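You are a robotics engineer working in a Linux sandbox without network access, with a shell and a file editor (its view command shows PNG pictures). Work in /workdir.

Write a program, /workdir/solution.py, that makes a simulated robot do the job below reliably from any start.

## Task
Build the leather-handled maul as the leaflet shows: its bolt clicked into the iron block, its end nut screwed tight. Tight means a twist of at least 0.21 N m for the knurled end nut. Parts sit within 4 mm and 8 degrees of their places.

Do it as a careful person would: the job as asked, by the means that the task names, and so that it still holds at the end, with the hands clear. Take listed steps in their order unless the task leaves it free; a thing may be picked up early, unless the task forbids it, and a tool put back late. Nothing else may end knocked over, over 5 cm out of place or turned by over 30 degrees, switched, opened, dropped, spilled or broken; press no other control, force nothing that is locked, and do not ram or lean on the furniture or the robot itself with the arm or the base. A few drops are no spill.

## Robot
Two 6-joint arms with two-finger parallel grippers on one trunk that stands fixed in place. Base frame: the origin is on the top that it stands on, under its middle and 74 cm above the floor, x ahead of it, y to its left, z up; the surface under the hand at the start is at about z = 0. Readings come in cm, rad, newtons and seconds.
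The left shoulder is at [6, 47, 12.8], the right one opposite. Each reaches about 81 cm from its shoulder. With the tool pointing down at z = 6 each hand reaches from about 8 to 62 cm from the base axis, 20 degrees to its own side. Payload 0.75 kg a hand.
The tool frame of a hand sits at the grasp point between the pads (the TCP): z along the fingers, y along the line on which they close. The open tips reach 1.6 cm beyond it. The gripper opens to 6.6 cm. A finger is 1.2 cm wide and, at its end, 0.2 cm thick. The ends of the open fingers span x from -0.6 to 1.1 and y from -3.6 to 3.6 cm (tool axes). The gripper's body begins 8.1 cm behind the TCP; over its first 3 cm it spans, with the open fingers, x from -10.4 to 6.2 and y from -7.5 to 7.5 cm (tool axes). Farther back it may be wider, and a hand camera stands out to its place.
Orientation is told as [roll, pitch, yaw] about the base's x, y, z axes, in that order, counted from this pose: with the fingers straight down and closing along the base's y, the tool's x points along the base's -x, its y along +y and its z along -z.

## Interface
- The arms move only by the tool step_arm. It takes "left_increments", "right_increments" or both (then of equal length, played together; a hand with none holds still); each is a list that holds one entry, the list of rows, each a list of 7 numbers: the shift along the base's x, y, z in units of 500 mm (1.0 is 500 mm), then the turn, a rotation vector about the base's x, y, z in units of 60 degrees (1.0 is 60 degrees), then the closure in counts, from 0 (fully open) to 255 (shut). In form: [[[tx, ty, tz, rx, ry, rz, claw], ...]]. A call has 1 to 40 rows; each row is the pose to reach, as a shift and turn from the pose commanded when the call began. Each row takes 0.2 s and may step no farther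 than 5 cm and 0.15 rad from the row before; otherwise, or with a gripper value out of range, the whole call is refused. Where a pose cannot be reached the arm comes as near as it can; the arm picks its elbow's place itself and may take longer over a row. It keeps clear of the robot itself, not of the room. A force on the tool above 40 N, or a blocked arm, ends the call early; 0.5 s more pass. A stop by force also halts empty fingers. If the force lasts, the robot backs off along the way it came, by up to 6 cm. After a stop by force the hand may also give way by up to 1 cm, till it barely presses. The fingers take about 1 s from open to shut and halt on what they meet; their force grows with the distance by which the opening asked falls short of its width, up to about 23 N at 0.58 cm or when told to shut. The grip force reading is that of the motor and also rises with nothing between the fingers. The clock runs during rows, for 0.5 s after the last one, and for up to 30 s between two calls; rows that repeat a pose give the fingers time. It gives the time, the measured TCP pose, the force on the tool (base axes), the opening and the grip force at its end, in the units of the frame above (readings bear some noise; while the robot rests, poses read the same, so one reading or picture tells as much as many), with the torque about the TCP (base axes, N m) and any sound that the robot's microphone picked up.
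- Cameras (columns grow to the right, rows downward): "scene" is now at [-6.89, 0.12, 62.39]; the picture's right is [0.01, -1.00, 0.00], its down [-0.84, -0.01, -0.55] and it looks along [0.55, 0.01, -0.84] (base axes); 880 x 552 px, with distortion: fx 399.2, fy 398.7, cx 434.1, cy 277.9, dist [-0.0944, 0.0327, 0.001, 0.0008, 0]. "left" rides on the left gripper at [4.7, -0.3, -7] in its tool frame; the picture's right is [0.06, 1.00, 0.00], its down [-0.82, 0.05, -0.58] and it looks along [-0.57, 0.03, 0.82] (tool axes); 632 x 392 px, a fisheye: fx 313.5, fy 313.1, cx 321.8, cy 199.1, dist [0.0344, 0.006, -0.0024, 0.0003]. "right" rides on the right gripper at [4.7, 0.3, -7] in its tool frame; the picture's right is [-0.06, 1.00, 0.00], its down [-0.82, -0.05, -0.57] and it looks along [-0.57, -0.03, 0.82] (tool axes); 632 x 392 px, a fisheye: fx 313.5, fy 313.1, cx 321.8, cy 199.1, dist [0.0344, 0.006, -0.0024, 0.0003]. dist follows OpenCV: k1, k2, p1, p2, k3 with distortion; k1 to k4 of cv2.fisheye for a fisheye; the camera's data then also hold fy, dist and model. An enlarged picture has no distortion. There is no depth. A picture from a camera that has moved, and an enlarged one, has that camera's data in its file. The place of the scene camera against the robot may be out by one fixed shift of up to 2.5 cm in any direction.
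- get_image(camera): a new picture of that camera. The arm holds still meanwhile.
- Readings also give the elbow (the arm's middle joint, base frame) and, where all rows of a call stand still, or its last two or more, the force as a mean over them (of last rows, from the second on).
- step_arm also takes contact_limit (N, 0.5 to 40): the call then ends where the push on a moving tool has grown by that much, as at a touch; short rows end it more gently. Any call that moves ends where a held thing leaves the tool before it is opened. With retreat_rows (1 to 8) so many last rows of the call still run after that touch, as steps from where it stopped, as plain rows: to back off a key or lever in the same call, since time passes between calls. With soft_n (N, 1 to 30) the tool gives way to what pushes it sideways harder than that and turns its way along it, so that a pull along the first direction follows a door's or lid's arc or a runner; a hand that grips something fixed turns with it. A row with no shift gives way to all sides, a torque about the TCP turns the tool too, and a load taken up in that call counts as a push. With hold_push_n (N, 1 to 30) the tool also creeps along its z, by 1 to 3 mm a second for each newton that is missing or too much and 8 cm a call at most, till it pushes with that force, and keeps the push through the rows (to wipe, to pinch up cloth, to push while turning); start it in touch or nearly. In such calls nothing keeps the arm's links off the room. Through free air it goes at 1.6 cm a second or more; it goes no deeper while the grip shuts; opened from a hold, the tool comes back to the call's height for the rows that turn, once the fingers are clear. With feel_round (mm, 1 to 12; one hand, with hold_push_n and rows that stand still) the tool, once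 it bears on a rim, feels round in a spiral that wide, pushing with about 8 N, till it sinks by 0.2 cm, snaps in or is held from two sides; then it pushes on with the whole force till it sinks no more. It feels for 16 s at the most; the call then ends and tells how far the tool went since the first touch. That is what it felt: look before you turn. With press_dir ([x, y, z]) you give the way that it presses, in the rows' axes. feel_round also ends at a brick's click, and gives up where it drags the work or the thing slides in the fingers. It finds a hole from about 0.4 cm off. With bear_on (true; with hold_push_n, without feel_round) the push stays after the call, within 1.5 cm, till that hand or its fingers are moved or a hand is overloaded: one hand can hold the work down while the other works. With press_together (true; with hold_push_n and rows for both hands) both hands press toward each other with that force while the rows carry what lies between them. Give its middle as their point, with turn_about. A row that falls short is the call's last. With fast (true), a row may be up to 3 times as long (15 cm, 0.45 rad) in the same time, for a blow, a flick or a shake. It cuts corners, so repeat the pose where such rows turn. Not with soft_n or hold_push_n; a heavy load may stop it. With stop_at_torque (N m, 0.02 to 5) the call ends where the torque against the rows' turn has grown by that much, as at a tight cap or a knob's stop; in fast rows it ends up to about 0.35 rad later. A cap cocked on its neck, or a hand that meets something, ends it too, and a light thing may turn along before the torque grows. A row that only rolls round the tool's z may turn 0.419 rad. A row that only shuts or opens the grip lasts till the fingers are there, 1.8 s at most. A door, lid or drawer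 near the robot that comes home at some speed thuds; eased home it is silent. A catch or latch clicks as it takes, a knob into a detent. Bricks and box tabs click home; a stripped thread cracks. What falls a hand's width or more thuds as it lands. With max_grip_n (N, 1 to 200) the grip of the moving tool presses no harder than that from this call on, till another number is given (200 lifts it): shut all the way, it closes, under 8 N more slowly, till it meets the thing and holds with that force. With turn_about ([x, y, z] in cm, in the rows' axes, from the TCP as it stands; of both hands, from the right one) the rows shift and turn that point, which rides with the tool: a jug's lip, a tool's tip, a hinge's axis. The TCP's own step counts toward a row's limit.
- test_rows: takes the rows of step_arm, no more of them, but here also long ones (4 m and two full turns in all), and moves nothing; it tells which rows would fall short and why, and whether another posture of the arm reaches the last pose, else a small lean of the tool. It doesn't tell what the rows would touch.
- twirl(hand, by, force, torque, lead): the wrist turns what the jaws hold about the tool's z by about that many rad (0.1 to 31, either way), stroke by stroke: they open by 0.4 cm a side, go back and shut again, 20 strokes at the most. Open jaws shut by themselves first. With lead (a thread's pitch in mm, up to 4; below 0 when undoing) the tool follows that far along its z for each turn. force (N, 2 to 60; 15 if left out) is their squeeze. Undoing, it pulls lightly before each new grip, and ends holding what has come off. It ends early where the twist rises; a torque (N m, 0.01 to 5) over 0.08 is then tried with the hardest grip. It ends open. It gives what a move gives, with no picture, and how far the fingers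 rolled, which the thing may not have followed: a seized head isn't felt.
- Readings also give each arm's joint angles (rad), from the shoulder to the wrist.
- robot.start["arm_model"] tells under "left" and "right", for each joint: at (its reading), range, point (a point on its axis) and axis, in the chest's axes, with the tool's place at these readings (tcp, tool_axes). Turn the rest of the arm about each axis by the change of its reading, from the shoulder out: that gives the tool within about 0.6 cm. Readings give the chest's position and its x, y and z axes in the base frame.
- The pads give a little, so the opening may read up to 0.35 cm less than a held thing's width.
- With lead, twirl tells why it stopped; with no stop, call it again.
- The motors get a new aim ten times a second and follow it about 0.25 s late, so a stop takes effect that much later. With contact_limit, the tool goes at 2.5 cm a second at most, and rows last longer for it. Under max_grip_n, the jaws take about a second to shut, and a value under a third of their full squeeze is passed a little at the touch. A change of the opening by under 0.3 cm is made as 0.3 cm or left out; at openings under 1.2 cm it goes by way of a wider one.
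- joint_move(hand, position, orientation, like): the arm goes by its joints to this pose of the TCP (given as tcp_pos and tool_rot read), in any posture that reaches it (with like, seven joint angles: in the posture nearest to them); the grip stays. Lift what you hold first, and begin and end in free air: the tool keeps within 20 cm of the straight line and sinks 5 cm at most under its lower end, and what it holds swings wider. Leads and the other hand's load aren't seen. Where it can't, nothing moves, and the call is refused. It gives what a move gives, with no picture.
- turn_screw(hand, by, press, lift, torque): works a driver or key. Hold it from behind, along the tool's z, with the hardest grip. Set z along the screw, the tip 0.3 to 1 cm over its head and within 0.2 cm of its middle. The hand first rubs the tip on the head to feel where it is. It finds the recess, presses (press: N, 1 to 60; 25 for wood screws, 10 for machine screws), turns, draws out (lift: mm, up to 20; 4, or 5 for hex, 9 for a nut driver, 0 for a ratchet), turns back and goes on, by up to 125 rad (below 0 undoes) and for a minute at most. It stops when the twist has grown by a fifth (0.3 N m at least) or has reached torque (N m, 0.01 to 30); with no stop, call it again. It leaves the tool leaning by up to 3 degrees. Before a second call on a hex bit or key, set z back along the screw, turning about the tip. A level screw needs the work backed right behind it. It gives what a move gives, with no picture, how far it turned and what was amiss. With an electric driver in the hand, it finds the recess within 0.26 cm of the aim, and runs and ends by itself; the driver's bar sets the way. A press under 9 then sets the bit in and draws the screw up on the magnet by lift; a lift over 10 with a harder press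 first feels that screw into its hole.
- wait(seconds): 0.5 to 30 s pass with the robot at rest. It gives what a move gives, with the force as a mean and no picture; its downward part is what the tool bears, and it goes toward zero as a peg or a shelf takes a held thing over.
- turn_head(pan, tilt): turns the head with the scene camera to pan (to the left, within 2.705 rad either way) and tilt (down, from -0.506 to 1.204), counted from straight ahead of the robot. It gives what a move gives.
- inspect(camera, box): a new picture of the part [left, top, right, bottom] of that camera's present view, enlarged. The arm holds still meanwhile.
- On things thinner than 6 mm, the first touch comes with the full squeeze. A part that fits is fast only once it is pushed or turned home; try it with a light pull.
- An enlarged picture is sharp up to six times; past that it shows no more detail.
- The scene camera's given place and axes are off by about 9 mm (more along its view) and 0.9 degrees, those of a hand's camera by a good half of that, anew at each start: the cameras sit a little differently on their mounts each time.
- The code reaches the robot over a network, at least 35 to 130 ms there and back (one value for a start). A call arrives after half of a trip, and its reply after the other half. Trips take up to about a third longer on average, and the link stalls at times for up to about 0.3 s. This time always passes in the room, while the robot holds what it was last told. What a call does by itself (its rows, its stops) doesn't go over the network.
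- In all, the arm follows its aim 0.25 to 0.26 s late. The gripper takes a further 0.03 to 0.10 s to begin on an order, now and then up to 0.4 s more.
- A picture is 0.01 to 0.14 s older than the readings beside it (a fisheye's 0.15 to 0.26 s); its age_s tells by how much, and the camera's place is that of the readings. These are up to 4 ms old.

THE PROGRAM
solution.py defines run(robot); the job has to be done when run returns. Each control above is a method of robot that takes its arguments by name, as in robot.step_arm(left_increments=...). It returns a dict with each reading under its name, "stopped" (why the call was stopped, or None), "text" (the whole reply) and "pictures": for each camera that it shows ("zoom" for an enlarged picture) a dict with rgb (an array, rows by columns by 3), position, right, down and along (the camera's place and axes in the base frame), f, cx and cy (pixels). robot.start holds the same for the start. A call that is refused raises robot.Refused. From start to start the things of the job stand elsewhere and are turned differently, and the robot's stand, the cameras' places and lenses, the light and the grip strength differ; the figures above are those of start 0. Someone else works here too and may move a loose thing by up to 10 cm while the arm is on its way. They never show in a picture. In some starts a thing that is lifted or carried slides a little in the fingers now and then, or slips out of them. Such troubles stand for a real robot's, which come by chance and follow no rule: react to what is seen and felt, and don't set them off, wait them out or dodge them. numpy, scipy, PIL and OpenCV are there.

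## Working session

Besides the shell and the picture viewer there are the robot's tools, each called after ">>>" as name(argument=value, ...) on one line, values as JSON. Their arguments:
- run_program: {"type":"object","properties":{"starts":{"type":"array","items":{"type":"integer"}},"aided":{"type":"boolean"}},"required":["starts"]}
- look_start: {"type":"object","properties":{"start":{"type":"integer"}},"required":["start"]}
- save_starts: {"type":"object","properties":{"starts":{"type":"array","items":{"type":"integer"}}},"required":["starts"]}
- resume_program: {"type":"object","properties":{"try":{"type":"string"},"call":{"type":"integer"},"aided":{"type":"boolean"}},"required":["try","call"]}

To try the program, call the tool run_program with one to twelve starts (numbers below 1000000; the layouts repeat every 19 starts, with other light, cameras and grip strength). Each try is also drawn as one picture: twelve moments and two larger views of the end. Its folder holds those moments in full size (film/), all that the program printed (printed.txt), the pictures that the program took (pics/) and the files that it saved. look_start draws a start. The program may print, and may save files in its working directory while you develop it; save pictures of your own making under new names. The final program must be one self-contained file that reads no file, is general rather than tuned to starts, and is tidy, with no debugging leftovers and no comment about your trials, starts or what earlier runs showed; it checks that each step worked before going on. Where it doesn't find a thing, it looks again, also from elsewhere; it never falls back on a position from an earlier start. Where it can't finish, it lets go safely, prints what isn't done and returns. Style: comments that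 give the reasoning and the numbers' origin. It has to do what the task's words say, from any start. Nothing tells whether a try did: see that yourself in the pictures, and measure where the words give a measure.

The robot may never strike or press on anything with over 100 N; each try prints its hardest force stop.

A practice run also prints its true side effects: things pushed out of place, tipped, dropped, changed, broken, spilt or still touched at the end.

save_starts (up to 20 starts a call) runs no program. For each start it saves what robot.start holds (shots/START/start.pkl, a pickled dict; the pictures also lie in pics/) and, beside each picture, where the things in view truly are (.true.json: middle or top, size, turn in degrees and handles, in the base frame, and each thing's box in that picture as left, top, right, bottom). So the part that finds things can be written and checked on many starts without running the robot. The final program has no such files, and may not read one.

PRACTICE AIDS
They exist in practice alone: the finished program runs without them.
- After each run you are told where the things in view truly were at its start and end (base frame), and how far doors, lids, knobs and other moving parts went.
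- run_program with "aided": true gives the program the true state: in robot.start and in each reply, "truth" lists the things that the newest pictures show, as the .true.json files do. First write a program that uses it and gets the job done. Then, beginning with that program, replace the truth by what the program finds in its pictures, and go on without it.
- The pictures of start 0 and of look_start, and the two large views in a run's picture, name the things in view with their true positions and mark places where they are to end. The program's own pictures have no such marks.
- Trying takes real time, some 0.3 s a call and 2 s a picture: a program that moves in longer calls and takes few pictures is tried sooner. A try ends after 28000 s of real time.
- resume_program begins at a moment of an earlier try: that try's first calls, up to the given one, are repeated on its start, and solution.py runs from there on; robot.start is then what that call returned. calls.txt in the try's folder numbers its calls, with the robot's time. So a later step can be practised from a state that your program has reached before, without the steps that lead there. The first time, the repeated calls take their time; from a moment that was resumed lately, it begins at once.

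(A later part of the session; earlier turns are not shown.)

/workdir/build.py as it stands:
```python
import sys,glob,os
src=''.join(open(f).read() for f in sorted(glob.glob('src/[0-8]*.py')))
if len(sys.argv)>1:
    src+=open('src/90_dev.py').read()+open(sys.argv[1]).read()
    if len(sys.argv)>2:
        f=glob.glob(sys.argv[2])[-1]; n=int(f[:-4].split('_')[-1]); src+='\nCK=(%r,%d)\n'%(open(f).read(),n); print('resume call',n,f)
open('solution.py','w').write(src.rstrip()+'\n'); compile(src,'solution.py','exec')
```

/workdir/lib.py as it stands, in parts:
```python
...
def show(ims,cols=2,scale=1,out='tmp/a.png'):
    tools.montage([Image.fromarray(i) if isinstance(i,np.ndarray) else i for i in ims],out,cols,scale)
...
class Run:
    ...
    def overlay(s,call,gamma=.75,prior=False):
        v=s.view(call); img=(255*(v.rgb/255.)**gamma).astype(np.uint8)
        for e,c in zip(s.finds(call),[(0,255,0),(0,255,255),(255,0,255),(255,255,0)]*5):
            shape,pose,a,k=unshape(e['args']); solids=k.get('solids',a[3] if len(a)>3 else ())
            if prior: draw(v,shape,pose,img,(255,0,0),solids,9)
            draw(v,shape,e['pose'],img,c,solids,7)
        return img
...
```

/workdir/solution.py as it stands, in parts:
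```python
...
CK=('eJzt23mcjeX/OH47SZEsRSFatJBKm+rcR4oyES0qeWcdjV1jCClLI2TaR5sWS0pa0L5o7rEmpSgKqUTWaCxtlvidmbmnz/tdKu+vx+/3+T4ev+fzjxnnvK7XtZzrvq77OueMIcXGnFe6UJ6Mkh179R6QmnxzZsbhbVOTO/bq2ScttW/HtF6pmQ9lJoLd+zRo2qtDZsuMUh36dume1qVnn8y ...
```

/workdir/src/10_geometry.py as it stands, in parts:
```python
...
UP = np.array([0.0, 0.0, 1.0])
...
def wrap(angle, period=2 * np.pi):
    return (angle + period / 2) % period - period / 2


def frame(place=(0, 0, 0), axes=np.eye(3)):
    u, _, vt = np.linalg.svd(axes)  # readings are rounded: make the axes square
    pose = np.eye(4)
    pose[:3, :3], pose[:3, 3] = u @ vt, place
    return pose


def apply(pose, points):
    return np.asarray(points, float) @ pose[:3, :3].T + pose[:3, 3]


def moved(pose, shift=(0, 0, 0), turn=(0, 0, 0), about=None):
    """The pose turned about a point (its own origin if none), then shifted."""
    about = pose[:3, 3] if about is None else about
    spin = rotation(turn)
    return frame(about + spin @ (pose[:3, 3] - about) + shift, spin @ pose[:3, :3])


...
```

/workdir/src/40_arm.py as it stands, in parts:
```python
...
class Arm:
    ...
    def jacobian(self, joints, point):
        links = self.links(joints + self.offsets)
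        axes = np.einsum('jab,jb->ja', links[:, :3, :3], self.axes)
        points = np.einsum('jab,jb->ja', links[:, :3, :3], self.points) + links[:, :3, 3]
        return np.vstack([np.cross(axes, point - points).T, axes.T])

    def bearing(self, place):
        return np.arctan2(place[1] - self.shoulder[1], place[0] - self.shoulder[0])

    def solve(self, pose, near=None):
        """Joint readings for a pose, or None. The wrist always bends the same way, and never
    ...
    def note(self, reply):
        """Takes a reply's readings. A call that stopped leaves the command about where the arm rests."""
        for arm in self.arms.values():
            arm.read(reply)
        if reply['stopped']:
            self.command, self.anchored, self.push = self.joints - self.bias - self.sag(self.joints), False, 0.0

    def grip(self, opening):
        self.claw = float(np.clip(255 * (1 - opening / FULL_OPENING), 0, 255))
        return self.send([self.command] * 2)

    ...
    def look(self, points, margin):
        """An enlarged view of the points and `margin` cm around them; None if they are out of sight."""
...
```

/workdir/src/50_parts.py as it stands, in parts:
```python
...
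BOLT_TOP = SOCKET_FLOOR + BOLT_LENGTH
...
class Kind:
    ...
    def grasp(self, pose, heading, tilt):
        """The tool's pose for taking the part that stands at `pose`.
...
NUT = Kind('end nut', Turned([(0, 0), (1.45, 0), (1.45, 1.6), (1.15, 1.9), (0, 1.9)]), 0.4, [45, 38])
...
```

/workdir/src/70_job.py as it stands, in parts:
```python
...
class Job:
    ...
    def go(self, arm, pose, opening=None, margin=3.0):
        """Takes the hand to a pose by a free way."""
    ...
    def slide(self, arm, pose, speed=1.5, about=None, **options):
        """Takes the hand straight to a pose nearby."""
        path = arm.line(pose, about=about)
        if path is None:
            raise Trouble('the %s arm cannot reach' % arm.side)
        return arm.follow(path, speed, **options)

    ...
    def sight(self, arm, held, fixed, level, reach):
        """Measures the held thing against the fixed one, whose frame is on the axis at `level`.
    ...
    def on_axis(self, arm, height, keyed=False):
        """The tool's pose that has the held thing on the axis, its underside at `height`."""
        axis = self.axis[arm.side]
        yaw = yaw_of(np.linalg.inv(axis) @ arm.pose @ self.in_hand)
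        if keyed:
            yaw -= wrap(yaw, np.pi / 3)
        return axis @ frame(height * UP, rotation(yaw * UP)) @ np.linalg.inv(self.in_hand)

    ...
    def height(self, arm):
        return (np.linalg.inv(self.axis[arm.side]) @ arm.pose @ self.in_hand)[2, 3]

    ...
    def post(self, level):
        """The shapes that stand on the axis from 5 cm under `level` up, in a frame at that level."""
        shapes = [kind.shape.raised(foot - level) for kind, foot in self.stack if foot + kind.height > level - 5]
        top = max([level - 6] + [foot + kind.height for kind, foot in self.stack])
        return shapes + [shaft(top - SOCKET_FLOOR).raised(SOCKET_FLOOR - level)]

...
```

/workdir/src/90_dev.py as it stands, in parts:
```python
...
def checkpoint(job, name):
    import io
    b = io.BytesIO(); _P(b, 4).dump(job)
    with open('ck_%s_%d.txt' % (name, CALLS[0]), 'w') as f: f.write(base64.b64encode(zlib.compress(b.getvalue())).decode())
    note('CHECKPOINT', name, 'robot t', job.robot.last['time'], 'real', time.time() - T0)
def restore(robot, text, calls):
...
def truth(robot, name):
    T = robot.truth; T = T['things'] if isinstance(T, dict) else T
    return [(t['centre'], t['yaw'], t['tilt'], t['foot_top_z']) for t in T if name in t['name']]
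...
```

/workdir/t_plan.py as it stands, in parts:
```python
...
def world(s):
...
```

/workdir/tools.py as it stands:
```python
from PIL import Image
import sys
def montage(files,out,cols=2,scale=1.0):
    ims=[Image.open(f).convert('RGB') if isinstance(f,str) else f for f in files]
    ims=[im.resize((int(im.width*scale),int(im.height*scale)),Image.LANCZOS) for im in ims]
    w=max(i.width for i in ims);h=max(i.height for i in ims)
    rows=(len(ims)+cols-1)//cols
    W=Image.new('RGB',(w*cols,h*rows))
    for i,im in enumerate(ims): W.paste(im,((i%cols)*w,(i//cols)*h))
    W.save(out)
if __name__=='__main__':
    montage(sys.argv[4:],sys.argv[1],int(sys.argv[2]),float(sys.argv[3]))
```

View /workdir/runs/014_start0/film.png

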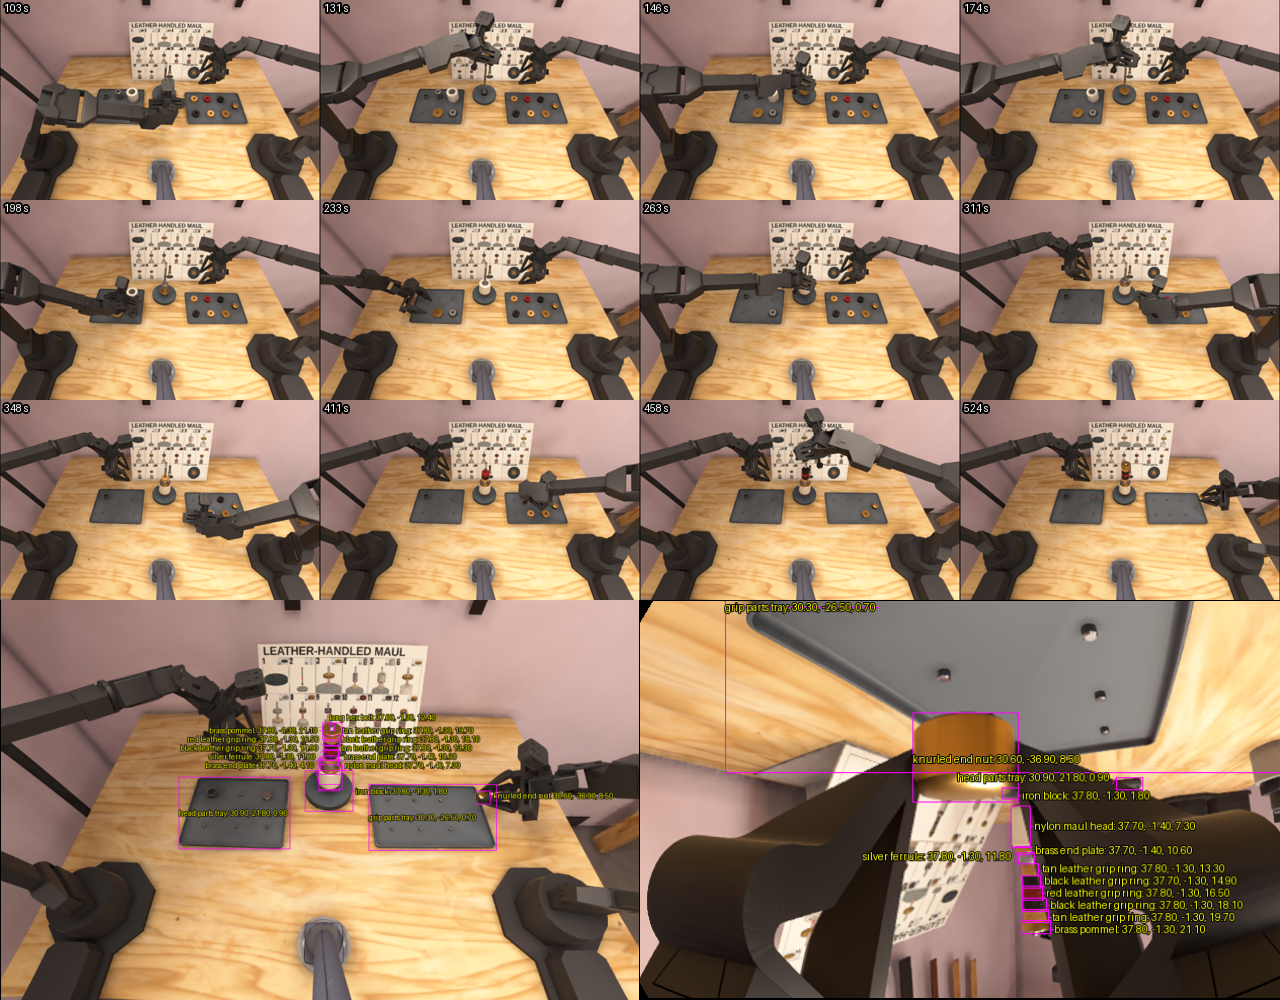

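```bash
cd /workdir && python3 - <<'EOF'
from lib import *
r=Run('014')
for e in r.log[-8:]:
    if e['name']!='find':
        print(e['call'],e['name'],list(e['r'].keys()) if e['call']==317 else '', [ (t['name'][:5],t['centre']) for t in (e['r'].get('truth') or {}).get('things',[]) if 'nut' in t['name']] if isinstance(e['r'].get('truth'),dict) else [ (t['name'][:5],t['centre']) for t in (e['r'].get('truth') or []) if 'nut' in t['name']])
print(r.log[-1]['r']['text'])
show([r.overlay(c) for c in (310,312,314,304,305)],3,0.6)
EOF
tail -5 runs/014*/calls.txt | cut -c1-200
```

```text
312 inspect  [('knurl', [30.8, -37.0, 1.4])]
313 step_arm  [('knurl', [30.8, -37.0, 1.4])]
314 inspect  [('knurl', [30.8, -37.0, 1.4])]
315 step_arm  [('knurl', [30.8, -37.0, 1.4])]
316 step_arm  [('knurl', [30.7, -37.0, 1.4])]
317 step_arm ['stopped', 'text', 'time', 'left_tcp_pos', 'left_tool_rot', 'left_wrist_force', 'left_mean force', 'left_ft_torque', 'left_finger_gap', 'left_finger_force', 'left_joint angles', 'left_elbow', 'right_tcp_pos', 'right_tool_rot', 'right_wrist_force', 'right_mean force', 'right_ft_torque', 'right_finger_gap', 'right_finger_force', 'right_joint angles', 'right_elbow', "right joints allow a turn about the tool's z of", 'chest position', 'chest axes', 'head pan, tilt', 'truth'] [('knurl', [30.6, -36.9, 8.5])]
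time: 523.4
left_tcp_pos: [35.19, 14.38, 19.81]
left_tool_rot: [-0.026, -0.594, -1.332]
left_wrist_force: [-0.3, 0.1, -0.1]
left_mean force: [0.3, -0.15, 0.07]
left_ft_torque: [0.0, 0.03, 0.01]
left_finger_gap: 6.38
left_finger_force: 0.0
left_joint angles: [0.675, -0.019, 0.0, 1.812, 0.468, 0.93, -0.867]
left_elbow: [10.19, 43.59, 42.9]
right_tcp_pos: [30.32, -36.7, 9.36]
right_tool_rot: [0.048, -0.782, 1.137]
right_wrist_force: [0.4, -0.1, -5.3]
right_mean force: [0.36, 0.65, -4.62]
right_ft_torque: [-0.08, -0.08, -0.11]
right_finger_gap: 2.83
right_finger_force: 23.2
right_joint angles: [-0.145, -0.3, 0.0, 2.588, 1.011, 0.948, -1.963]
right_elbow: [2.9, -46.48, 43.2]
right joints allow a turn about the tool's z of: [4.887, -1.047]
chest position: [-0.0, -0.0, 12.8]
chest axes: [[1.0, 0.0, 0.0], [0.0, 1.0, 0.0], [0.0, 0.0, 1.0]]
head pan, tilt: [0.014, 0.99]
313 516.5 s step_arm
314 516.6 s inspect
315 518.9 s step_arm
316 520.4 s step_arm
317 523.4 s step_arm
```

View /workdir/tmp/a.png

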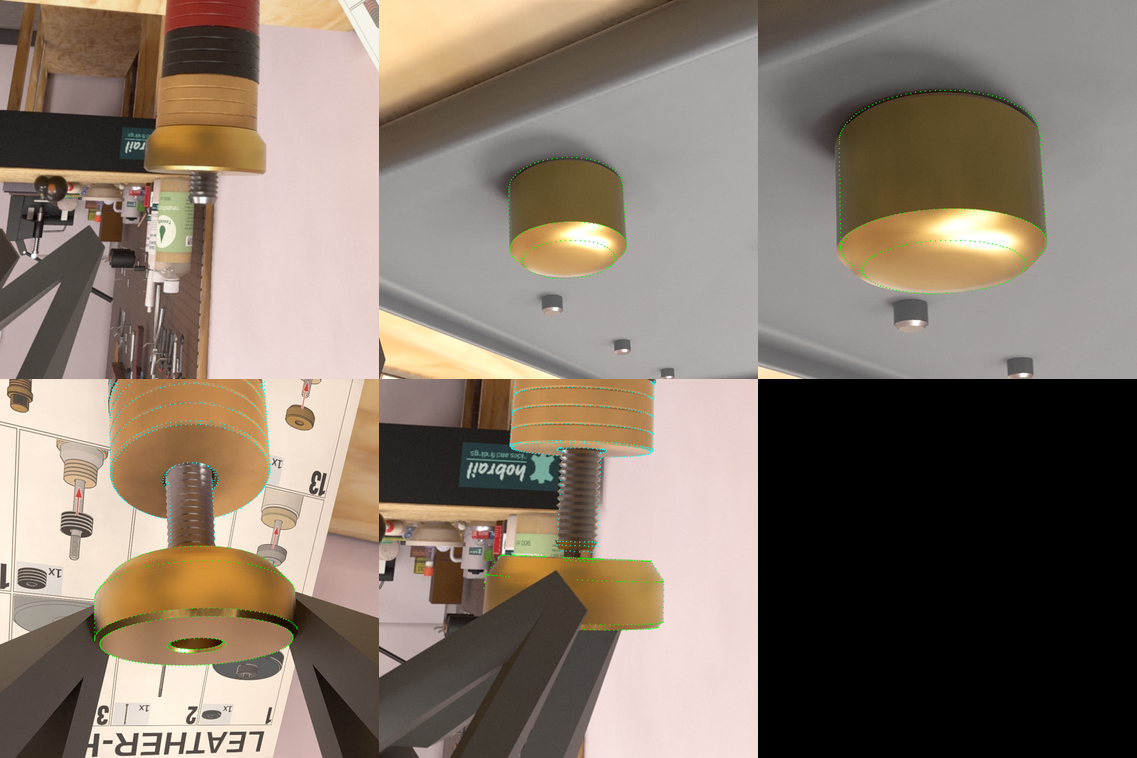

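```bash
cd /workdir && cat > t_nut.py <<'EOF'
from t_plan import *
for s in range(19):
    job=world(s); L,R=job.arms.values()
    out=[]
    for a in (R,L):
        b=a.bearing(job.block.place); d=np.linalg.norm((job.block.place-a.shoulder)[:2])
        o='%s d=%.0f'%(a.side[0],d)
        for tilt in (0,15,25,35,45):
            ok=[];q=[]
            for h in range(-120,121,10):
                j=a.solve(NUT.grasp(frame(job.block.place*(1,1,0)+[0,0,22.3]),b+np.radians(h),np.radians(tilt)))
                if j is not None: ok.append(h); q.append(j)
            o+=' | %d:%s'%(tilt,'%d..%d(%.1f,%.1f)'%(ok[0],ok[-1],min(x[4] for x in q),max(x[2] for x in q)) if ok else '-')
        out.append(o)
    print(s,out[0]); 
    if s<6: print('  ',out[1])
print(R.limits, R.home)
EOF
python3 t_nut.py
```

```text
0 r d=56 | 0:- | 15:-30..30(1.7,0.5) | 25:-60..60(1.3,1.0) | 35:-70..70(1.0,1.3) | 45:-70..70(0.7,1.5)
   l d=58 | 0:- | 15:- | 25:-40..40(1.4,0.8) | 35:-60..60(1.0,1.1) | 45:-70..70(0.7,1.4)
1 r d=52 | 0:-120..120(2.0,0.5) | 15:-90..90(1.5,1.0) | 25:-90..90(1.2,1.2) | 35:-90..90(0.9,1.5) | 45:-90..90(0.7,1.7)
   l d=63 | 0:- | 15:- | 25:- | 35:-30..30(1.2,0.7) | 45:-40..40(0.8,1.1)
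2 r d=57 | 0:- | 15:- | 25:-50..50(1.4,0.9) | 35:-60..60(1.0,1.2) | 45:-70..70(0.7,1.4)
   l d=55 | 0:- | 15:-50..50(1.6,0.7) | 25:-70..70(1.3,1.0) | 35:-70..70(1.0,1.3) | 45:-80..80(0.7,1.5)
3 r d=55 | 0:- | 15:-40..40(1.7,0.6) | 25:-60..60(1.3,1.0) | 35:-70..70(1.0,1.3) | 45:-80..80(0.7,1.5)
   l d=47 | 0:-120..120(1.8,1.0) | 15:-120..120(1.4,1.2) | 25:-110..110(1.2,1.5) | 35:-100..100(0.9,1.6) | 45:-100..100(0.6,1.8)
4 r d=43 | 0:-120..120(1.7,1.2) | 15:-120..120(1.4,1.4) | 25:-120..120(1.1,1.6) | 35:-110..110(0.9,1.8) | 45:-110..110(0.6,2.0)
   l d=58 | 0:- | 15:- | 25:-40..40(1.4,0.7) | 35:-60..60(1.0,1.1) | 45:-60..60(0.7,1.3)
5 r d=48 | 0:-120..120(1.8,0.9) | 15:-120..120(1.4,1.2) | 25:-110..110(1.2,1.4) | 35:-100..100(0.9,1.6) | 45:-100..100(0.6,1.8)
   l d=60 | 0:- | 15:- | 25:-20..20(1.5,0.5) | 35:-50..50(1.1,1.0) | 45:-60..60(0.8,1.3)
6 r d=45 | 0:-120..120(1.7,1.1) | 15:-120..120(1.4,1.3) | 25:-120..120(1.1,1.5) | 35:-110..110(0.9,1.7) | 45:-100..100(0.6,1.9)
7 r d=46 | 0:-120..120(1.8,1.0) | 15:-120..120(1.4,1.3) | 25:-110..110(1.1,1.5) | 35:-100..100(0.9,1.7) | 45:-100..100(0.6,1.8)
8 r d=53 | 0:- | 15:-70..70(1.5,0.9) | 25:-80..80(1.2,1.2) | 35:-80..80(0.9,1.4) | 45:-90..90(0.7,1.6)
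9 r d=61 | 0:- | 15:- | 25:-10..10(1.6,0.4) | 35:-40..40(1.1,0.9) | 45:-60..60(0.8,1.2)
10 r d=57 | 0:- | 15:- | 25:-50..50(1.3,0.9) | 35:-60..60(1.0,1.2) | 45:-70..70(0.7,1.4)
11 r d=49 | 0:-120..120(1.8,0.8) | 15:-110..110(1.5,1.1) | 25:-100..100(1.2,1.3) | 35:-100..100(0.9,1.6) | 45:-100..100(0.6,1.7)
12 r d=45 | 0:-120..120(1.7,1.1) | 15:-120..120(1.4,1.3) | 25:-120..120(1.1,1.5) | 35:-110..110(0.9,1.7) | 45:-100..100(0.6,1.9)
13 r d=46 | 0:-120..120(1.8,1.0) | 15:-120..120(1.4,1.3) | 25:-110..110(1.1,1.5) | 35:-100..100(0.9,1.7) | 45:-100..100(0.6,1.8)
14 r d=50 | 0:-120..120(1.9,0.8) | 15:-110..110(1.5,1.1) | 25:-100..100(1.2,1.3) | 35:-100..100(0.9,1.5) | 45:-100..100(0.6,1.7)
15 r d=46 | 0:-120..120(1.8,1.0) | 15:-120..120(1.4,1.3) | 25:-110..110(1.1,1.5) | 35:-110..110(0.9,1.7) | 45:-100..100(0.6,1.9)
16 r d=51 | 0:-120..120(1.9,0.6) | 15:-100..100(1.5,1.0) | 25:-90..90(1.2,1.3) | 35:-90..90(0.9,1.5) | 45:-90..90(0.6,1.7)
17 r d=51 | 0:-120..120(1.9,0.6) | 15:-100..100(1.5,1.0) | 25:-90..90(1.2,1.3) | 35:-90..90(0.9,1.5) | 45:-90..90(0.7,1.7)
18 r d=52 | 0:-120..120(2.0,0.4) | 15:-80..80(1.5,0.9) | 25:-90..90(1.2,1.2) | 35:-90..90(0.9,1.4) | 45:-90..90(0.7,1.6)
[[-2.93 -1.7   0.15 -2.93 -1.71 -2.93]
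 [ 2.93  1.1   2.99  2.93  2.08  2.93]] [0.89 0.22 1.28 0.   1.65 0.89]
```

```bash
cd /workdir && cat > x5.py <<'EOF'
def experiment(robot):
    job = restore(robot, *CK); L, R = job.arms['left'], job.arms['right']
    arm = R; kind = NUT
    def st(tag):
        n = truth(robot, 'nut'); b = truth(robot, 'iron')
        note(tag, 'h %.2f' % job.height(arm), 'hd %.0f' % np.degrees(wrap(head() - bearing)), n and n[0], b and b[0][:3], 'F', np.round(robot.last['right_mean force'] if 'right_mean force' in robot.last else arm.force, 1), 'T', arm.torque, arm.opening)
    def head(): return np.arctan2(arm.pose[1, 2], arm.pose[0, 2])
    bearing = arm.bearing(job.block.place)
    def at(h, aside):
        pose = job.on_axis(arm, h)
        return moved(pose, turn=wrap(bearing + aside - np.arctan2(pose[1, 2], pose[0, 2])) * UP, about=apply(pose, job.in_hand[:3, 3]))
    job.go(arm, at(BOLT_TOP + 2.0, 0.95))
    job.sight(arm, [kind.shape], job.post(BOLT_TOP), BOLT_TOP, 0.8)
    for gap in (0.7, 0.4, 0.4):
        job.slide(arm, job.on_axis(arm, BOLT_TOP + gap), 0.5)
        relative = job.sight(arm, [kind.shape], job.post(BOLT_TOP), BOLT_TOP, 0.25)
        if relative is not None and np.hypot(*relative[:2, 3]) < 0.07: break
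    L.look(job.block.place + np.array([[0, 0, z] for z in (0, 25)]), 2.5)
    checkpoint(job, 'overnut'); st('over')
    for d in (0.1, 0.4, 0.7):
        job.slide(arm, job.on_axis(arm, BOLT_TOP - d), 0.2, touching=True); st('down %.1f' % d)
    checkpoint(job, 'onnut')
    h = job.height(arm)
    for aside in (0.5, 0, -0.5, -0.95):
        job.slide(arm, at(h - 0.15 * (0.95 - aside) / 6.28, aside), 1.0, about=apply(arm.pose, job.in_hand[:3, 3]), touching=True, push=3); st('turn')
    job.slide(arm, arm.pose, touching=True)
    arm.grip(4.5); st('open')
    checkpoint(job, 'turned')
    L.look(job.block.place + np.array([[0, 0, z] for z in (20, 25)]), 1.5)
EOF
python3 build.py x5.py 'runs/014_start0/ck_tooknut*'
```

```text
resume call 317 runs/014_start0/ck_tooknut_317.txt
```

>>> resume_program(try="014_start0", call=317, aided=true)

```text
start 0: the program ran to its end; ended at 557 s after 23 calls; force stops 0; side effects: none; picture: runs/015_start0/film.png
truly, at the start (base frame, cm): iron block middle [37.7, -1.3, 1.8], turned 153.0 degrees; nylon maul head middle [35.6, 14.7, 3.2], turned -91.0 degrees; brass end plate middle [26.5, 29.3, 0.9], turned -91.0 degrees; brass end plate middle [26.4, 21.3, 0.9], turned -91.0 degrees; silver ferrule middle [26.3, 13.8, 1.2], turned -91.0 degrees; steel core weight middle [35.9, 21.7, 3.1], turned -91.0 degrees; tan leather grip ring middle [34.8, -16.5, 1.2], turned -90.0 degrees; black leather grip ring middle [26.3, -16.5, 1.2], turned -90.0 degrees; black leather grip ring middle [34.8, -30.5, 1.2], turned -90.0 degrees; red leather grip ring middle [34.8, -23.5, 1.2], turned -90.0 degrees; tan leather grip ring middle [26.3, -23.5, 1.2], turned -90.0 degrees; brass pommel middle [26.3,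 -31.0, 1.1], turned -90.0 degrees; long hex bolt middle [36.0, 29.2, 10.6], turned -91.0 degrees; knurled end nut middle [30.8, -37.0, 1.4], turned -90.0 degrees; head parts tray middle [30.9, 21.8, 0.9], turned -91.0 degrees; grip parts tray middle [30.3, -26.5, 0.7], turned -90.0 degrees
truly, at the end (base frame, cm): iron block middle [37.8, -1.3, 1.8], turned 153.0 degrees; nylon maul head middle [37.7, -1.4, 7.3], turned -101.0 degrees; brass end plate middle [37.7, -1.4, 4.1], turned -40.0 degrees; brass end plate middle [37.7, -1.4, 10.6], turned -22.0 degrees; silver ferrule middle [37.8, -1.3, 11.8], turned -104.0 degrees; tan leather grip ring middle [37.8, -1.3, 13.3], turned -35.0 degrees; black leather grip ring middle [37.8, -1.3, 14.9], turned -60.0 degrees; black leather grip ring middle [37.8, -1.3, 18.1], turned 6.0 degrees; red leather grip ring middle [37.8, -1.3, 16.5], turned -46.0 degrees; tan leather grip ring middle [37.7, -1.3, 19.7], turned -76.0 degrees; brass pommel middle [37.7, -1.3, 21.1], turned -55.0 degrees; long hex bolt middle [37.8, -1.3, 12.4], turned -87.0 degrees; knurled end nut middle [37.8, -1.3, 23.4], turned -157.0 degrees; head parts tray middle [30.9, 21.8, 0.9], turned -91.0 degrees; leaflet middle [57.8, -4.4, 13.3], turned -90.0 degrees; grip parts tray middle [30.3, -26.5, 0.7], turned -90.0 degrees
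```

```bash
cd /workdir && cat > nn.sh <<'EOF'
#!/bin/bash
grep -v -E '  find|moved' runs/$1*/notes.txt | sed 's/np.True_/1/g; s/np.False_/0/g; s/^runs.//; s/.notes.txt//' | cut -c1-${2:-200}
EOF
chmod +x nn.sh; ./nn.sh 015
```

```text
[320] sight [1, 1, 1, 1] rel [ 0.52 -0.08  2.  ] lean [0.01 0.2 ] yaw -20.64 hand [ 1.26 -0.03  1.64] post [37.99 -0.73 22.55] [0.13 0.09]
[323] sight [1, 1, 1, 1] rel [ 0.06 -0.19  0.69] lean [-0.25 -0.57] yaw -20.06 hand [ 1.23 -0.01  1.67] post [37.92 -0.69 22.52] [0.1  0.24]
[326] sight [1, 1, 1, 1] rel [-0.06 -0.08 -0.  ] lean [0.4  0.38] yaw -20.03 hand [1.22 0.06 1.68] post [38.02 -0.76 22.62] [0.18 0.06]
[329] sight [1, 1, 1, 1] rel [-0.28  0.1   0.63] lean [ 0.28 -0.12] yaw -20.22 hand [1.23 0.01 1.68] post [37.96 -0.65 22.62] [0.09 0.03]
[330] CHECKPOINT overnut robot t 536.7 real 414.21
[330] over h 23.33 hd 54 ([38.1, -1.4, 24.3], -47.0, 0, [23.3, 25.2]) ([37.8, -1.3, 1.8], 153.0, 0) F [-7.2 -5.8 -3.9] T [ 0.15 -0.04 -0.11] 2.83
[331] down 0.1 h 22.49 hd 54 ([37.8, -1.3, 23.5], -48.0, 0, [22.5, 24.4]) ([37.8, -1.3, 1.8], 153.0, 0) F [7.2 4.5 3.3] T [-0.19  0.05  0.12] 2.8
[332] down 0.4 h 22.48 hd 54 ([37.8, -1.3, 23.5], -48.0, 0, [22.5, 24.4]) ([37.8, -1.3, 1.8], 153.0, 0) F [7.1 6.6 4.4] T [-0.16  0.12  0.11] 2.8
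[333] down 0.7 h 22.41 hd 54 ([37.8, -1.3, 23.5], -49.0, 0, [22.5, 24.4]) ([37.8, -1.3, 1.8], 153.0, 0) F [ 3.  -1.1 10.4] T [-0.21  0.12  0.16] 2.8
[333] CHECKPOINT onnut robot t 543.5 real 456.23
[334] turn h 22.46 hd 29 ([37.7, -1.3, 23.4], -74.0, 0, [22.5, 24.4]) ([37.8, -1.3, 1.8], 153.0, 0) F [6.7 6.8 5.3] T [-0.04  0.17  0.12] 2.8
[335] turn h 22.53 hd 0 ([37.7, -1.3, 23.4], -102.0, 0, [22.5, 24.4]) ([37.8, -1.3, 1.8], 153.0, 0) F [5.6 7.4 2.9] T [ 0.15 -0.05  0.01] 2.8
[336] turn h 22.50 hd -28 ([37.7, -1.3, 23.4], -131.0, 0, [22.5, 24.4]) ([37.8, -1.3, 1.8], 153.0, 0) F [-0.1 -4.   1.1] T [ 0.12 -0.05  0.12] 2.8
[337] turn h 22.47 hd -54 ([37.7, -1.3, 23.4], -157.0, 0, [22.5, 24.4]) ([37.8, -1.3, 1.8], 153.0, 0) F [-0.7 -5.8  1.6] T [0.14 0.02 0.17] 2.8
[339] open h 22.51 hd -54 ([37.8, -1.3, 23.4], -157.0, 0, [22.5, 24.4]) ([37.8, -1.3, 1.8], 153.0, 0) F [0.8 1.3 0.8] T [0.04 0.06 0.04] 4.5
[339] CHECKPOINT turned robot t 556.6 real 536.03
[340] END real 537.89 robot 556.6
```

```bash
cd /workdir && cat > x6.py <<'EOF'
def experiment(robot):
    job = restore(robot, *CK); L, R = job.arms['left'], job.arms['right']
    arm = R; kind = NUT
    def st(tag):
        n = truth(robot, 'nut'); b = truth(robot, 'iron'); p = truth(robot, 'pommel')
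        note(tag, 'h %.2f' % job.height(arm), 'hd %.0f' % np.degrees(wrap(head() - bearing)), n and n[0], p and p[0][1], b and b[0][:3], 'F', np.round(robot.last['right_mean force'] if 'right_mean force' in robot.last else arm.force, 1), 'T', arm.torque, arm.opening)
    def head(): return np.arctan2(arm.pose[1, 2], arm.pose[0, 2])
    bearing = arm.bearing(job.block.place)
    def at(h, aside):
        pose = job.on_axis(arm, h)
        return moved(pose, turn=wrap(bearing + aside - np.arctan2(pose[1, 2], pose[0, 2])) * UP, about=apply(pose, job.in_hand[:3, 3]))
    L.look(job.block.place + np.array([[0, 0, z] for z in (0, 25)]), 2.5)
    h = 22.45
    for n in range(24):
        job.slide(arm, at(h, 0.95), 3.0, about=apply(arm.pose, job.in_hand[:3, 3]), opening=4.5)
        if n < 3: st('back')
        arm.grip(0)
        if n < 3: st('shut')
        h -= 0.15 * 1.9 / 6.28
        r = job.slide(arm, at(h, -0.95), 3.0, about=apply(arm.pose, job.in_hand[:3, 3]), touching=True, push=2, stop_at_torque=0.3); st('turn %d' % n)
        arm.push = 0
        arm.grip(4.5)
        checkpoint(job, 'stroke%d' % n)
        if r['stopped'] and n > 5: break
    L.look(job.block.place + np.array([[0, 0, z] for z in (20, 25)]), 1.5)
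EOF
python3 build.py x6.py 'runs/015_start0/ck_turned*'
```

```text
resume call 339 runs/015_start0/ck_turned_339.txt
```

>>> resume_program(try="015_start0", call=339, aided=true)

```text
start 0: the program ran to its end; ended at 809 s after 66 calls; force stops 0; side effects: none; picture: runs/016_start0/film.png
truly, at the start (base frame, cm): iron block middle [37.7, -1.3, 1.8], turned 153.0 degrees; nylon maul head middle [35.6, 14.7, 3.2], turned -91.0 degrees; brass end plate middle [26.5, 29.3, 0.9], turned -91.0 degrees; brass end plate middle [26.4, 21.3, 0.9], turned -91.0 degrees; silver ferrule middle [26.3, 13.8, 1.2], turned -91.0 degrees; steel core weight middle [35.9, 21.7, 3.1], turned -91.0 degrees; tan leather grip ring middle [34.8, -16.5, 1.2], turned -90.0 degrees; black leather grip ring middle [26.3, -16.5, 1.2], turned -90.0 degrees; black leather grip ring middle [34.8, -30.5, 1.2], turned -90.0 degrees; red leather grip ring middle [34.8, -23.5, 1.2], turned -90.0 degrees; tan leather grip ring middle [26.3, -23.5, 1.2], turned -90.0 degrees; brass pommel middle [26.3, -31.0, 1.1], turned -90.0 degrees; long hex bolt middle [36.0, 29.2, 10.6], turned -91.0 degrees; knurled end nut middle [30.8, -37.0, 1.4], turned -90.0 degrees; head parts tray middle [30.9, 21.8, 0.9], turned -91.0 degrees; grip parts tray middle [30.3, -26.5, 0.7], turned -90.0 degrees
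truly, at the end (base frame, cm): iron block middle [37.7, -1.3, 1.8], turned 153.0 degrees; nylon maul head middle [37.7, -1.4, 7.3], turned -102.0 degrees; brass end plate middle [37.7, -1.4, 4.1], turned -41.0 degrees; brass end plate middle [37.7, -1.4, 10.6], turned -24.0 degrees; silver ferrule middle [37.8, -1.3, 11.8], turned -106.0 degrees; tan leather grip ring middle [37.8, -1.3, 13.3], turned -37.0 degrees; black leather grip ring middle [37.7, -1.3, 14.9], turned -62.0 degrees; black leather grip ring middle [37.8, -1.3, 18.1], turned 2.0 degrees; red leather grip ring middle [37.8, -1.3, 16.5], turned -49.0 degrees; tan leather grip ring middle [37.7, -1.3, 19.7], turned -81.0 degrees; brass pommel middle [37.7, -1.3, 21.1], turned -60.0 degrees; long hex bolt middle [37.7, -1.3, 12.4], turned -87.0 degrees; knurled end nut middle [37.7, -1.3, 22.7], turned 6.0 degrees; head parts tray middle [30.9, 21.8, 0.9], turned -91.0 degrees; leaflet middle [57.8, -4.4, 13.3], turned -90.0 degrees; grip parts tray middle [30.3, -26.5, 0.7], turned -90.0 degrees
```

```bash
cd /workdir && ./nn.sh 016 | grep -v CHECK
```

```text
[341] back h 22.60 hd 54 ([37.8, -1.3, 23.4], -157.0, 0, [22.5, 24.4]) -55.0 ([37.8, -1.3, 1.8], 153.0, 0) F [-6.1 -5.3 -2.7] T [ 0.04 -0.15 -0.11] 4.5
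[342] shut h 22.66 hd 54 ([37.7, -1.3, 23.4], -157.0, 0, [22.5, 24.4]) -55.0 ([37.8, -1.3, 1.8], 153.0, 0) F [-5.9 -3.9 -0.8] T [ 0.01 -0.08 -0.08] 2.85
[343] turn 0 h 22.61 hd -54 ([37.7, -1.3, 23.4], 95.0, 0, [22.4, 24.3]) -55.0 ([37.8, -1.3, 1.8], 153.0, 0) F [-1.1 -6.8  0.8] T [ 0.19 -0.08  0.13] 2.85
[345] back h 22.63 hd 54 ([37.8, -1.3, 23.4], 95.0, 0, [22.4, 24.3]) -55.0 ([37.8, -1.3, 1.8], 153.0, 0) F [-6.4 -5.2 -3.1] T [ 0.09 -0.08 -0.12] 4.55
[346] shut h 22.63 hd 54 ([37.8, -1.3, 23.4], 95.0, 0, [22.4, 24.3]) -55.0 ([37.8, -1.3, 1.8], 153.0, 0) F [-5.9 -4.9 -0.9] T [ 0.03 -0.15 -0.09] 2.77
[347] turn 1 h 22.49 hd -54 ([37.7, -1.3, 23.3], -14.0, 0, [22.4, 24.3]) -55.0 ([37.8, -1.3, 1.8], 153.0, 0) F [-0.8 -6.   1. ] T [ 0.06 -0.19  0.15] 2.77
[349] back h 22.54 hd 54 ([37.8, -1.3, 23.3], -14.0, 0, [22.4, 24.3]) -55.0 ([37.8, -1.3, 1.8], 153.0, 0) F [-6.2 -5.1 -2.6] T [ 0.   -0.16 -0.12] 4.47
[350] shut h 22.45 hd 54 ([37.7, -1.3, 23.3], -14.0, 0, [22.4, 24.3]) -55.0 ([37.8, -1.3, 1.8], 153.0, 0) F [-4.6 -2.8 -1.1] T [-0.07 -0.04 -0.05] 2.85
[351] turn 2 h 22.51 hd -54 ([37.7, -1.3, 23.3], -123.0, 0, [22.3, 24.2]) -55.0 ([37.7, -1.3, 1.8], 153.0, 0) F [-2.2 -7.2  1.6] T [0.21 0.   0.15] 2.83
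[355] turn 3 h 22.30 hd -54 ([37.8, -1.3, 23.2], 130.0, 0, [22.3, 24.2]) -55.0 ([37.7, -1.3, 1.8], 153.0, 0) F [-2.8 -8.8  1.6] T [0.02 0.05 0.17] 2.8
[359] turn 4 h 22.19 hd -54 ([37.7, -1.3, 23.2], 18.0, 0, [22.2, 24.1]) -55.0 ([37.7, -1.3, 1.8], 153.0, 0) F [-1.3 -7.1  0.1] T [0.22 0.1  0.17] 2.77
[363] turn 5 h 22.22 hd -55 ([37.7, -1.3, 23.1], -91.0, 0, [22.2, 24.1]) -55.0 ([37.7, -1.3, 1.8], 153.0, 0) F [-1.5 -7.7  1.3] T [0.19 0.03 0.16] 2.85
[367] turn 6 h 22.12 hd -54 ([37.7, -1.3, 23.1], 161.0, 0, [22.1, 24.0]) -55.0 ([37.7, -1.3, 1.8], 153.0, 0) F [-1.3 -6.3  0.7] T [ 0.16 -0.02  0.12] 2.8
[371] turn 7 h 22.12 hd -54 ([37.8, -1.3, 23.0], 51.0, 0, [22.1, 24.0]) -55.0 ([37.7, -1.3, 1.8], 153.0, 0) F [-3.1 -8.6  1.3] T [ 0.25 -0.09  0.12] 2.8
[375] turn 8 h 22.02 hd -54 ([37.7, -1.3, 23.0], -59.0, 0, [22.0, 24.0]) -55.0 ([37.7, -1.3, 1.8], 153.0, 0) F [-2.3 -8.2  0.4] T [0.21 0.05 0.13] 2.83
[379] turn 9 h 22.12 hd -55 ([37.8, -1.3, 23.0], -167.0, 0, [22.0, 23.9]) -55.0 ([37.7, -1.3, 1.8], 153.0, 0) F [-2.2 -8.   1. ] T [ 0.17 -0.09  0.15] 2.77
[383] turn 10 h 21.94 hd -55 ([37.7, -1.3, 22.9], 82.0, 0, [22.0, 23.9]) -55.0 ([37.7, -1.3, 1.8], 153.0, 0) F [-2.6 -8.2  0.8] T [ 0.19 -0.17  0.13] 2.8
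[387] turn 11 h 21.85 hd -55 ([37.7, -1.3, 22.9], -27.0, 0, [21.9, 23.8]) -55.0 ([37.7, -1.3, 1.8], 153.0, 0) F [-1.4 -6.9  0.6] T [0.22 0.05 0.14] 2.83
[391] turn 12 h 21.77 hd -55 ([37.7, -1.3, 22.8], -136.0, 0, [21.9, 23.8]) -55.0 ([37.7, -1.3, 1.8], 153.0, 0) F [-2.6 -8.9  1.2] T [0.24 0.07 0.18] 2.77
[395] turn 13 h 21.81 hd -54 ([37.7, -1.3, 22.8], 113.0, 0, [21.8, 23.7]) -55.0 ([37.7, -1.3, 1.8], 153.0, 0) F [-1.7 -7.1  0.6] T [0.21 0.06 0.18] 2.8
[399] turn 14 h 21.68 hd -54 ([37.7, -1.3, 22.7], 16.0, 0, [21.8, 23.7]) -59.0 ([37.7, -1.3, 1.8], 153.0, 0) F [-1.  -6.9 -0. ] T [0.14 0.   0.18] 2.77
[403] STOPPED stopped in row 9 (right hand): the torque grew by the amount asked; the commanded pose is now the measured one
[403] turn 15 h 21.78 hd 22 ([37.7, -1.3, 22.7], 6.0, 0, [21.8, 23.7]) -60.0 ([37.7, -1.3, 1.8], 153.0, 0) F [-1.7  0.   0.1] T [ 0.1  -0.13 -0.13] 2.77
[405] END real 1179.2 robot 808.9
```

```bash
cd /workdir && cat > x7.py <<'EOF'
def experiment(robot):
    job = restore(robot, *CK); L, R = job.arms['left'], job.arms['right']
    arm = R; kind = NUT
    def st(tag):
        n = truth(robot, 'nut'); b = truth(robot, 'iron'); p = truth(robot, 'pommel')
        F = np.array(robot.last.get('right_mean force', arm.force))
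        lever = (arm.pose[:3, 3] - apply(arm.pose, job.in_hand[:3, 3])) / 100
        tau = arm.jacobian(arm.joints, arm.pose[:3, 3]).T @ np.r_[F / 100, arm.torque]
        note(tag, 'hd %.1f' % np.degrees(wrap(head() - bearing)), n[0][1], p[0][1], b[0][1], 'F', np.round(F, 1), 'T', arm.torque, 'Tax %.2f' % (arm.torque + np.cross(lever, F))[2], 'tau', tau, 'dq', np.round(1e3 * (arm.joints - arm.command))[3:], arm.opening)
    def head(): return np.arctan2(arm.pose[1, 2], arm.pose[0, 2])
    bearing = arm.bearing(job.block.place)
    def at(h, aside):
        pose = job.on_axis(arm, h)
        return moved(pose, turn=wrap(bearing + aside - np.arctan2(pose[1, 2], pose[0, 2])) * UP, about=apply(pose, job.in_hand[:3, 3]))
    L.look(job.block.place + np.array([[0, 0, z] for z in (0, 25)]), 2.5)
    h = 21.8
    for n in range(3):
        job.slide(arm, at(h, 0.95), 3.0, about=apply(arm.pose, job.in_hand[:3, 3]), opening=4.5)
        arm.grip(0); st('shut')
        for aside in np.linspace(0.95, -0.95, 12)[1:]:
            r = job.slide(arm, at(h, aside), 3.0, about=apply(arm.pose, job.in_hand[:3, 3]), touching=True); st('turn %d' % n)
        arm.grip(4.5); st('open')
EOF
python3 build.py x7.py 'runs/016_start0/ck_stroke13_*'
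```

```text
resume call 396 runs/016_start0/ck_stroke13_396.txt
```

>>> resume_program(try="016_start0", call=396, aided=true)

```text
start 0: the program ran to its end; ended at 859 s after 43 calls; force stops 0; side effects: maul nut is still touched; maul grip does not stay where it was left; maul grip does not stay where it was left; maul grip does not stay where it was left; picture: runs/017_start0/film.png
truly, at the start (base frame, cm): iron block middle [37.7, -1.3, 1.8], turned 153.0 degrees; nylon maul head middle [35.6, 14.7, 3.2], turned -91.0 degrees; brass end plate middle [26.5, 29.3, 0.9], turned -91.0 degrees; brass end plate middle [26.4, 21.3, 0.9], turned -91.0 degrees; silver ferrule middle [26.3, 13.8, 1.2], turned -91.0 degrees; steel core weight middle [35.9, 21.7, 3.1], turned -91.0 degrees; tan leather grip ring middle [34.8, -16.5, 1.2], turned -90.0 degrees; black leather grip ring middle [26.3, -16.5, 1.2], turned -90.0 degrees; black leather grip ring middle [34.8, -30.5, 1.2], turned -90.0 degrees; red leather grip ring middle [34.8, -23.5, 1.2], turned -90.0 degrees; tan leather grip ring middle [26.3, -23.5, 1.2], turned -90.0 degrees; brass pommel middle [26.3, -31.0, 1.1], turned -90.0 degrees; long hex bolt middle [36.0, 29.2, 10.6], turned -91.0 degrees; knurled end nut middle [30.8, -37.0, 1.4], turned -90.0 degrees; head parts tray middle [30.9, 21.8, 0.9], turned -91.0 degrees; grip parts tray middle [30.3, -26.5, 0.7], turned -90.0 degrees
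truly, at the end (base frame, cm): iron block middle [38.7, -4.1, 2.0], turned 125.0 degrees; nylon maul head middle [38.6, -4.4, 7.5], turned -132.0 degrees; brass end plate middle [38.6, -4.3, 4.3], turned -71.0 degrees; brass end plate middle [38.5, -4.4, 10.8], turned -54.0 degrees; silver ferrule middle [38.6, -4.4, 11.9], turned -137.0 degrees; tan leather grip ring middle [38.6, -4.5, 13.5], turned -68.0 degrees; black leather grip ring middle [38.6, -4.5, 15.1], turned -93.0 degrees; black leather grip ring middle [38.5, -4.7, 18.3], turned -30.0 degrees; red leather grip ring middle [38.5, -4.6, 16.7], turned -81.0 degrees; tan leather grip ring middle [38.5, -4.7, 19.9], turned -114.0 degrees; brass pommel middle [38.5, -4.8, 21.3], turned -94.0 degrees; long hex bolt middle [38.6, -4.5, 12.6], turned -115.0 degrees; knurled end nut middle [38.4, -4.9, 22.9], turned -23.0 degrees; head parts tray middle [30.9, 21.8, 0.9], turned -91.0 degrees; leaflet middle [57.8, -4.4, 13.3], turned -90.0 degrees; grip parts tray middle [30.3, -26.5, 0.7], turned -90.0 degrees
```

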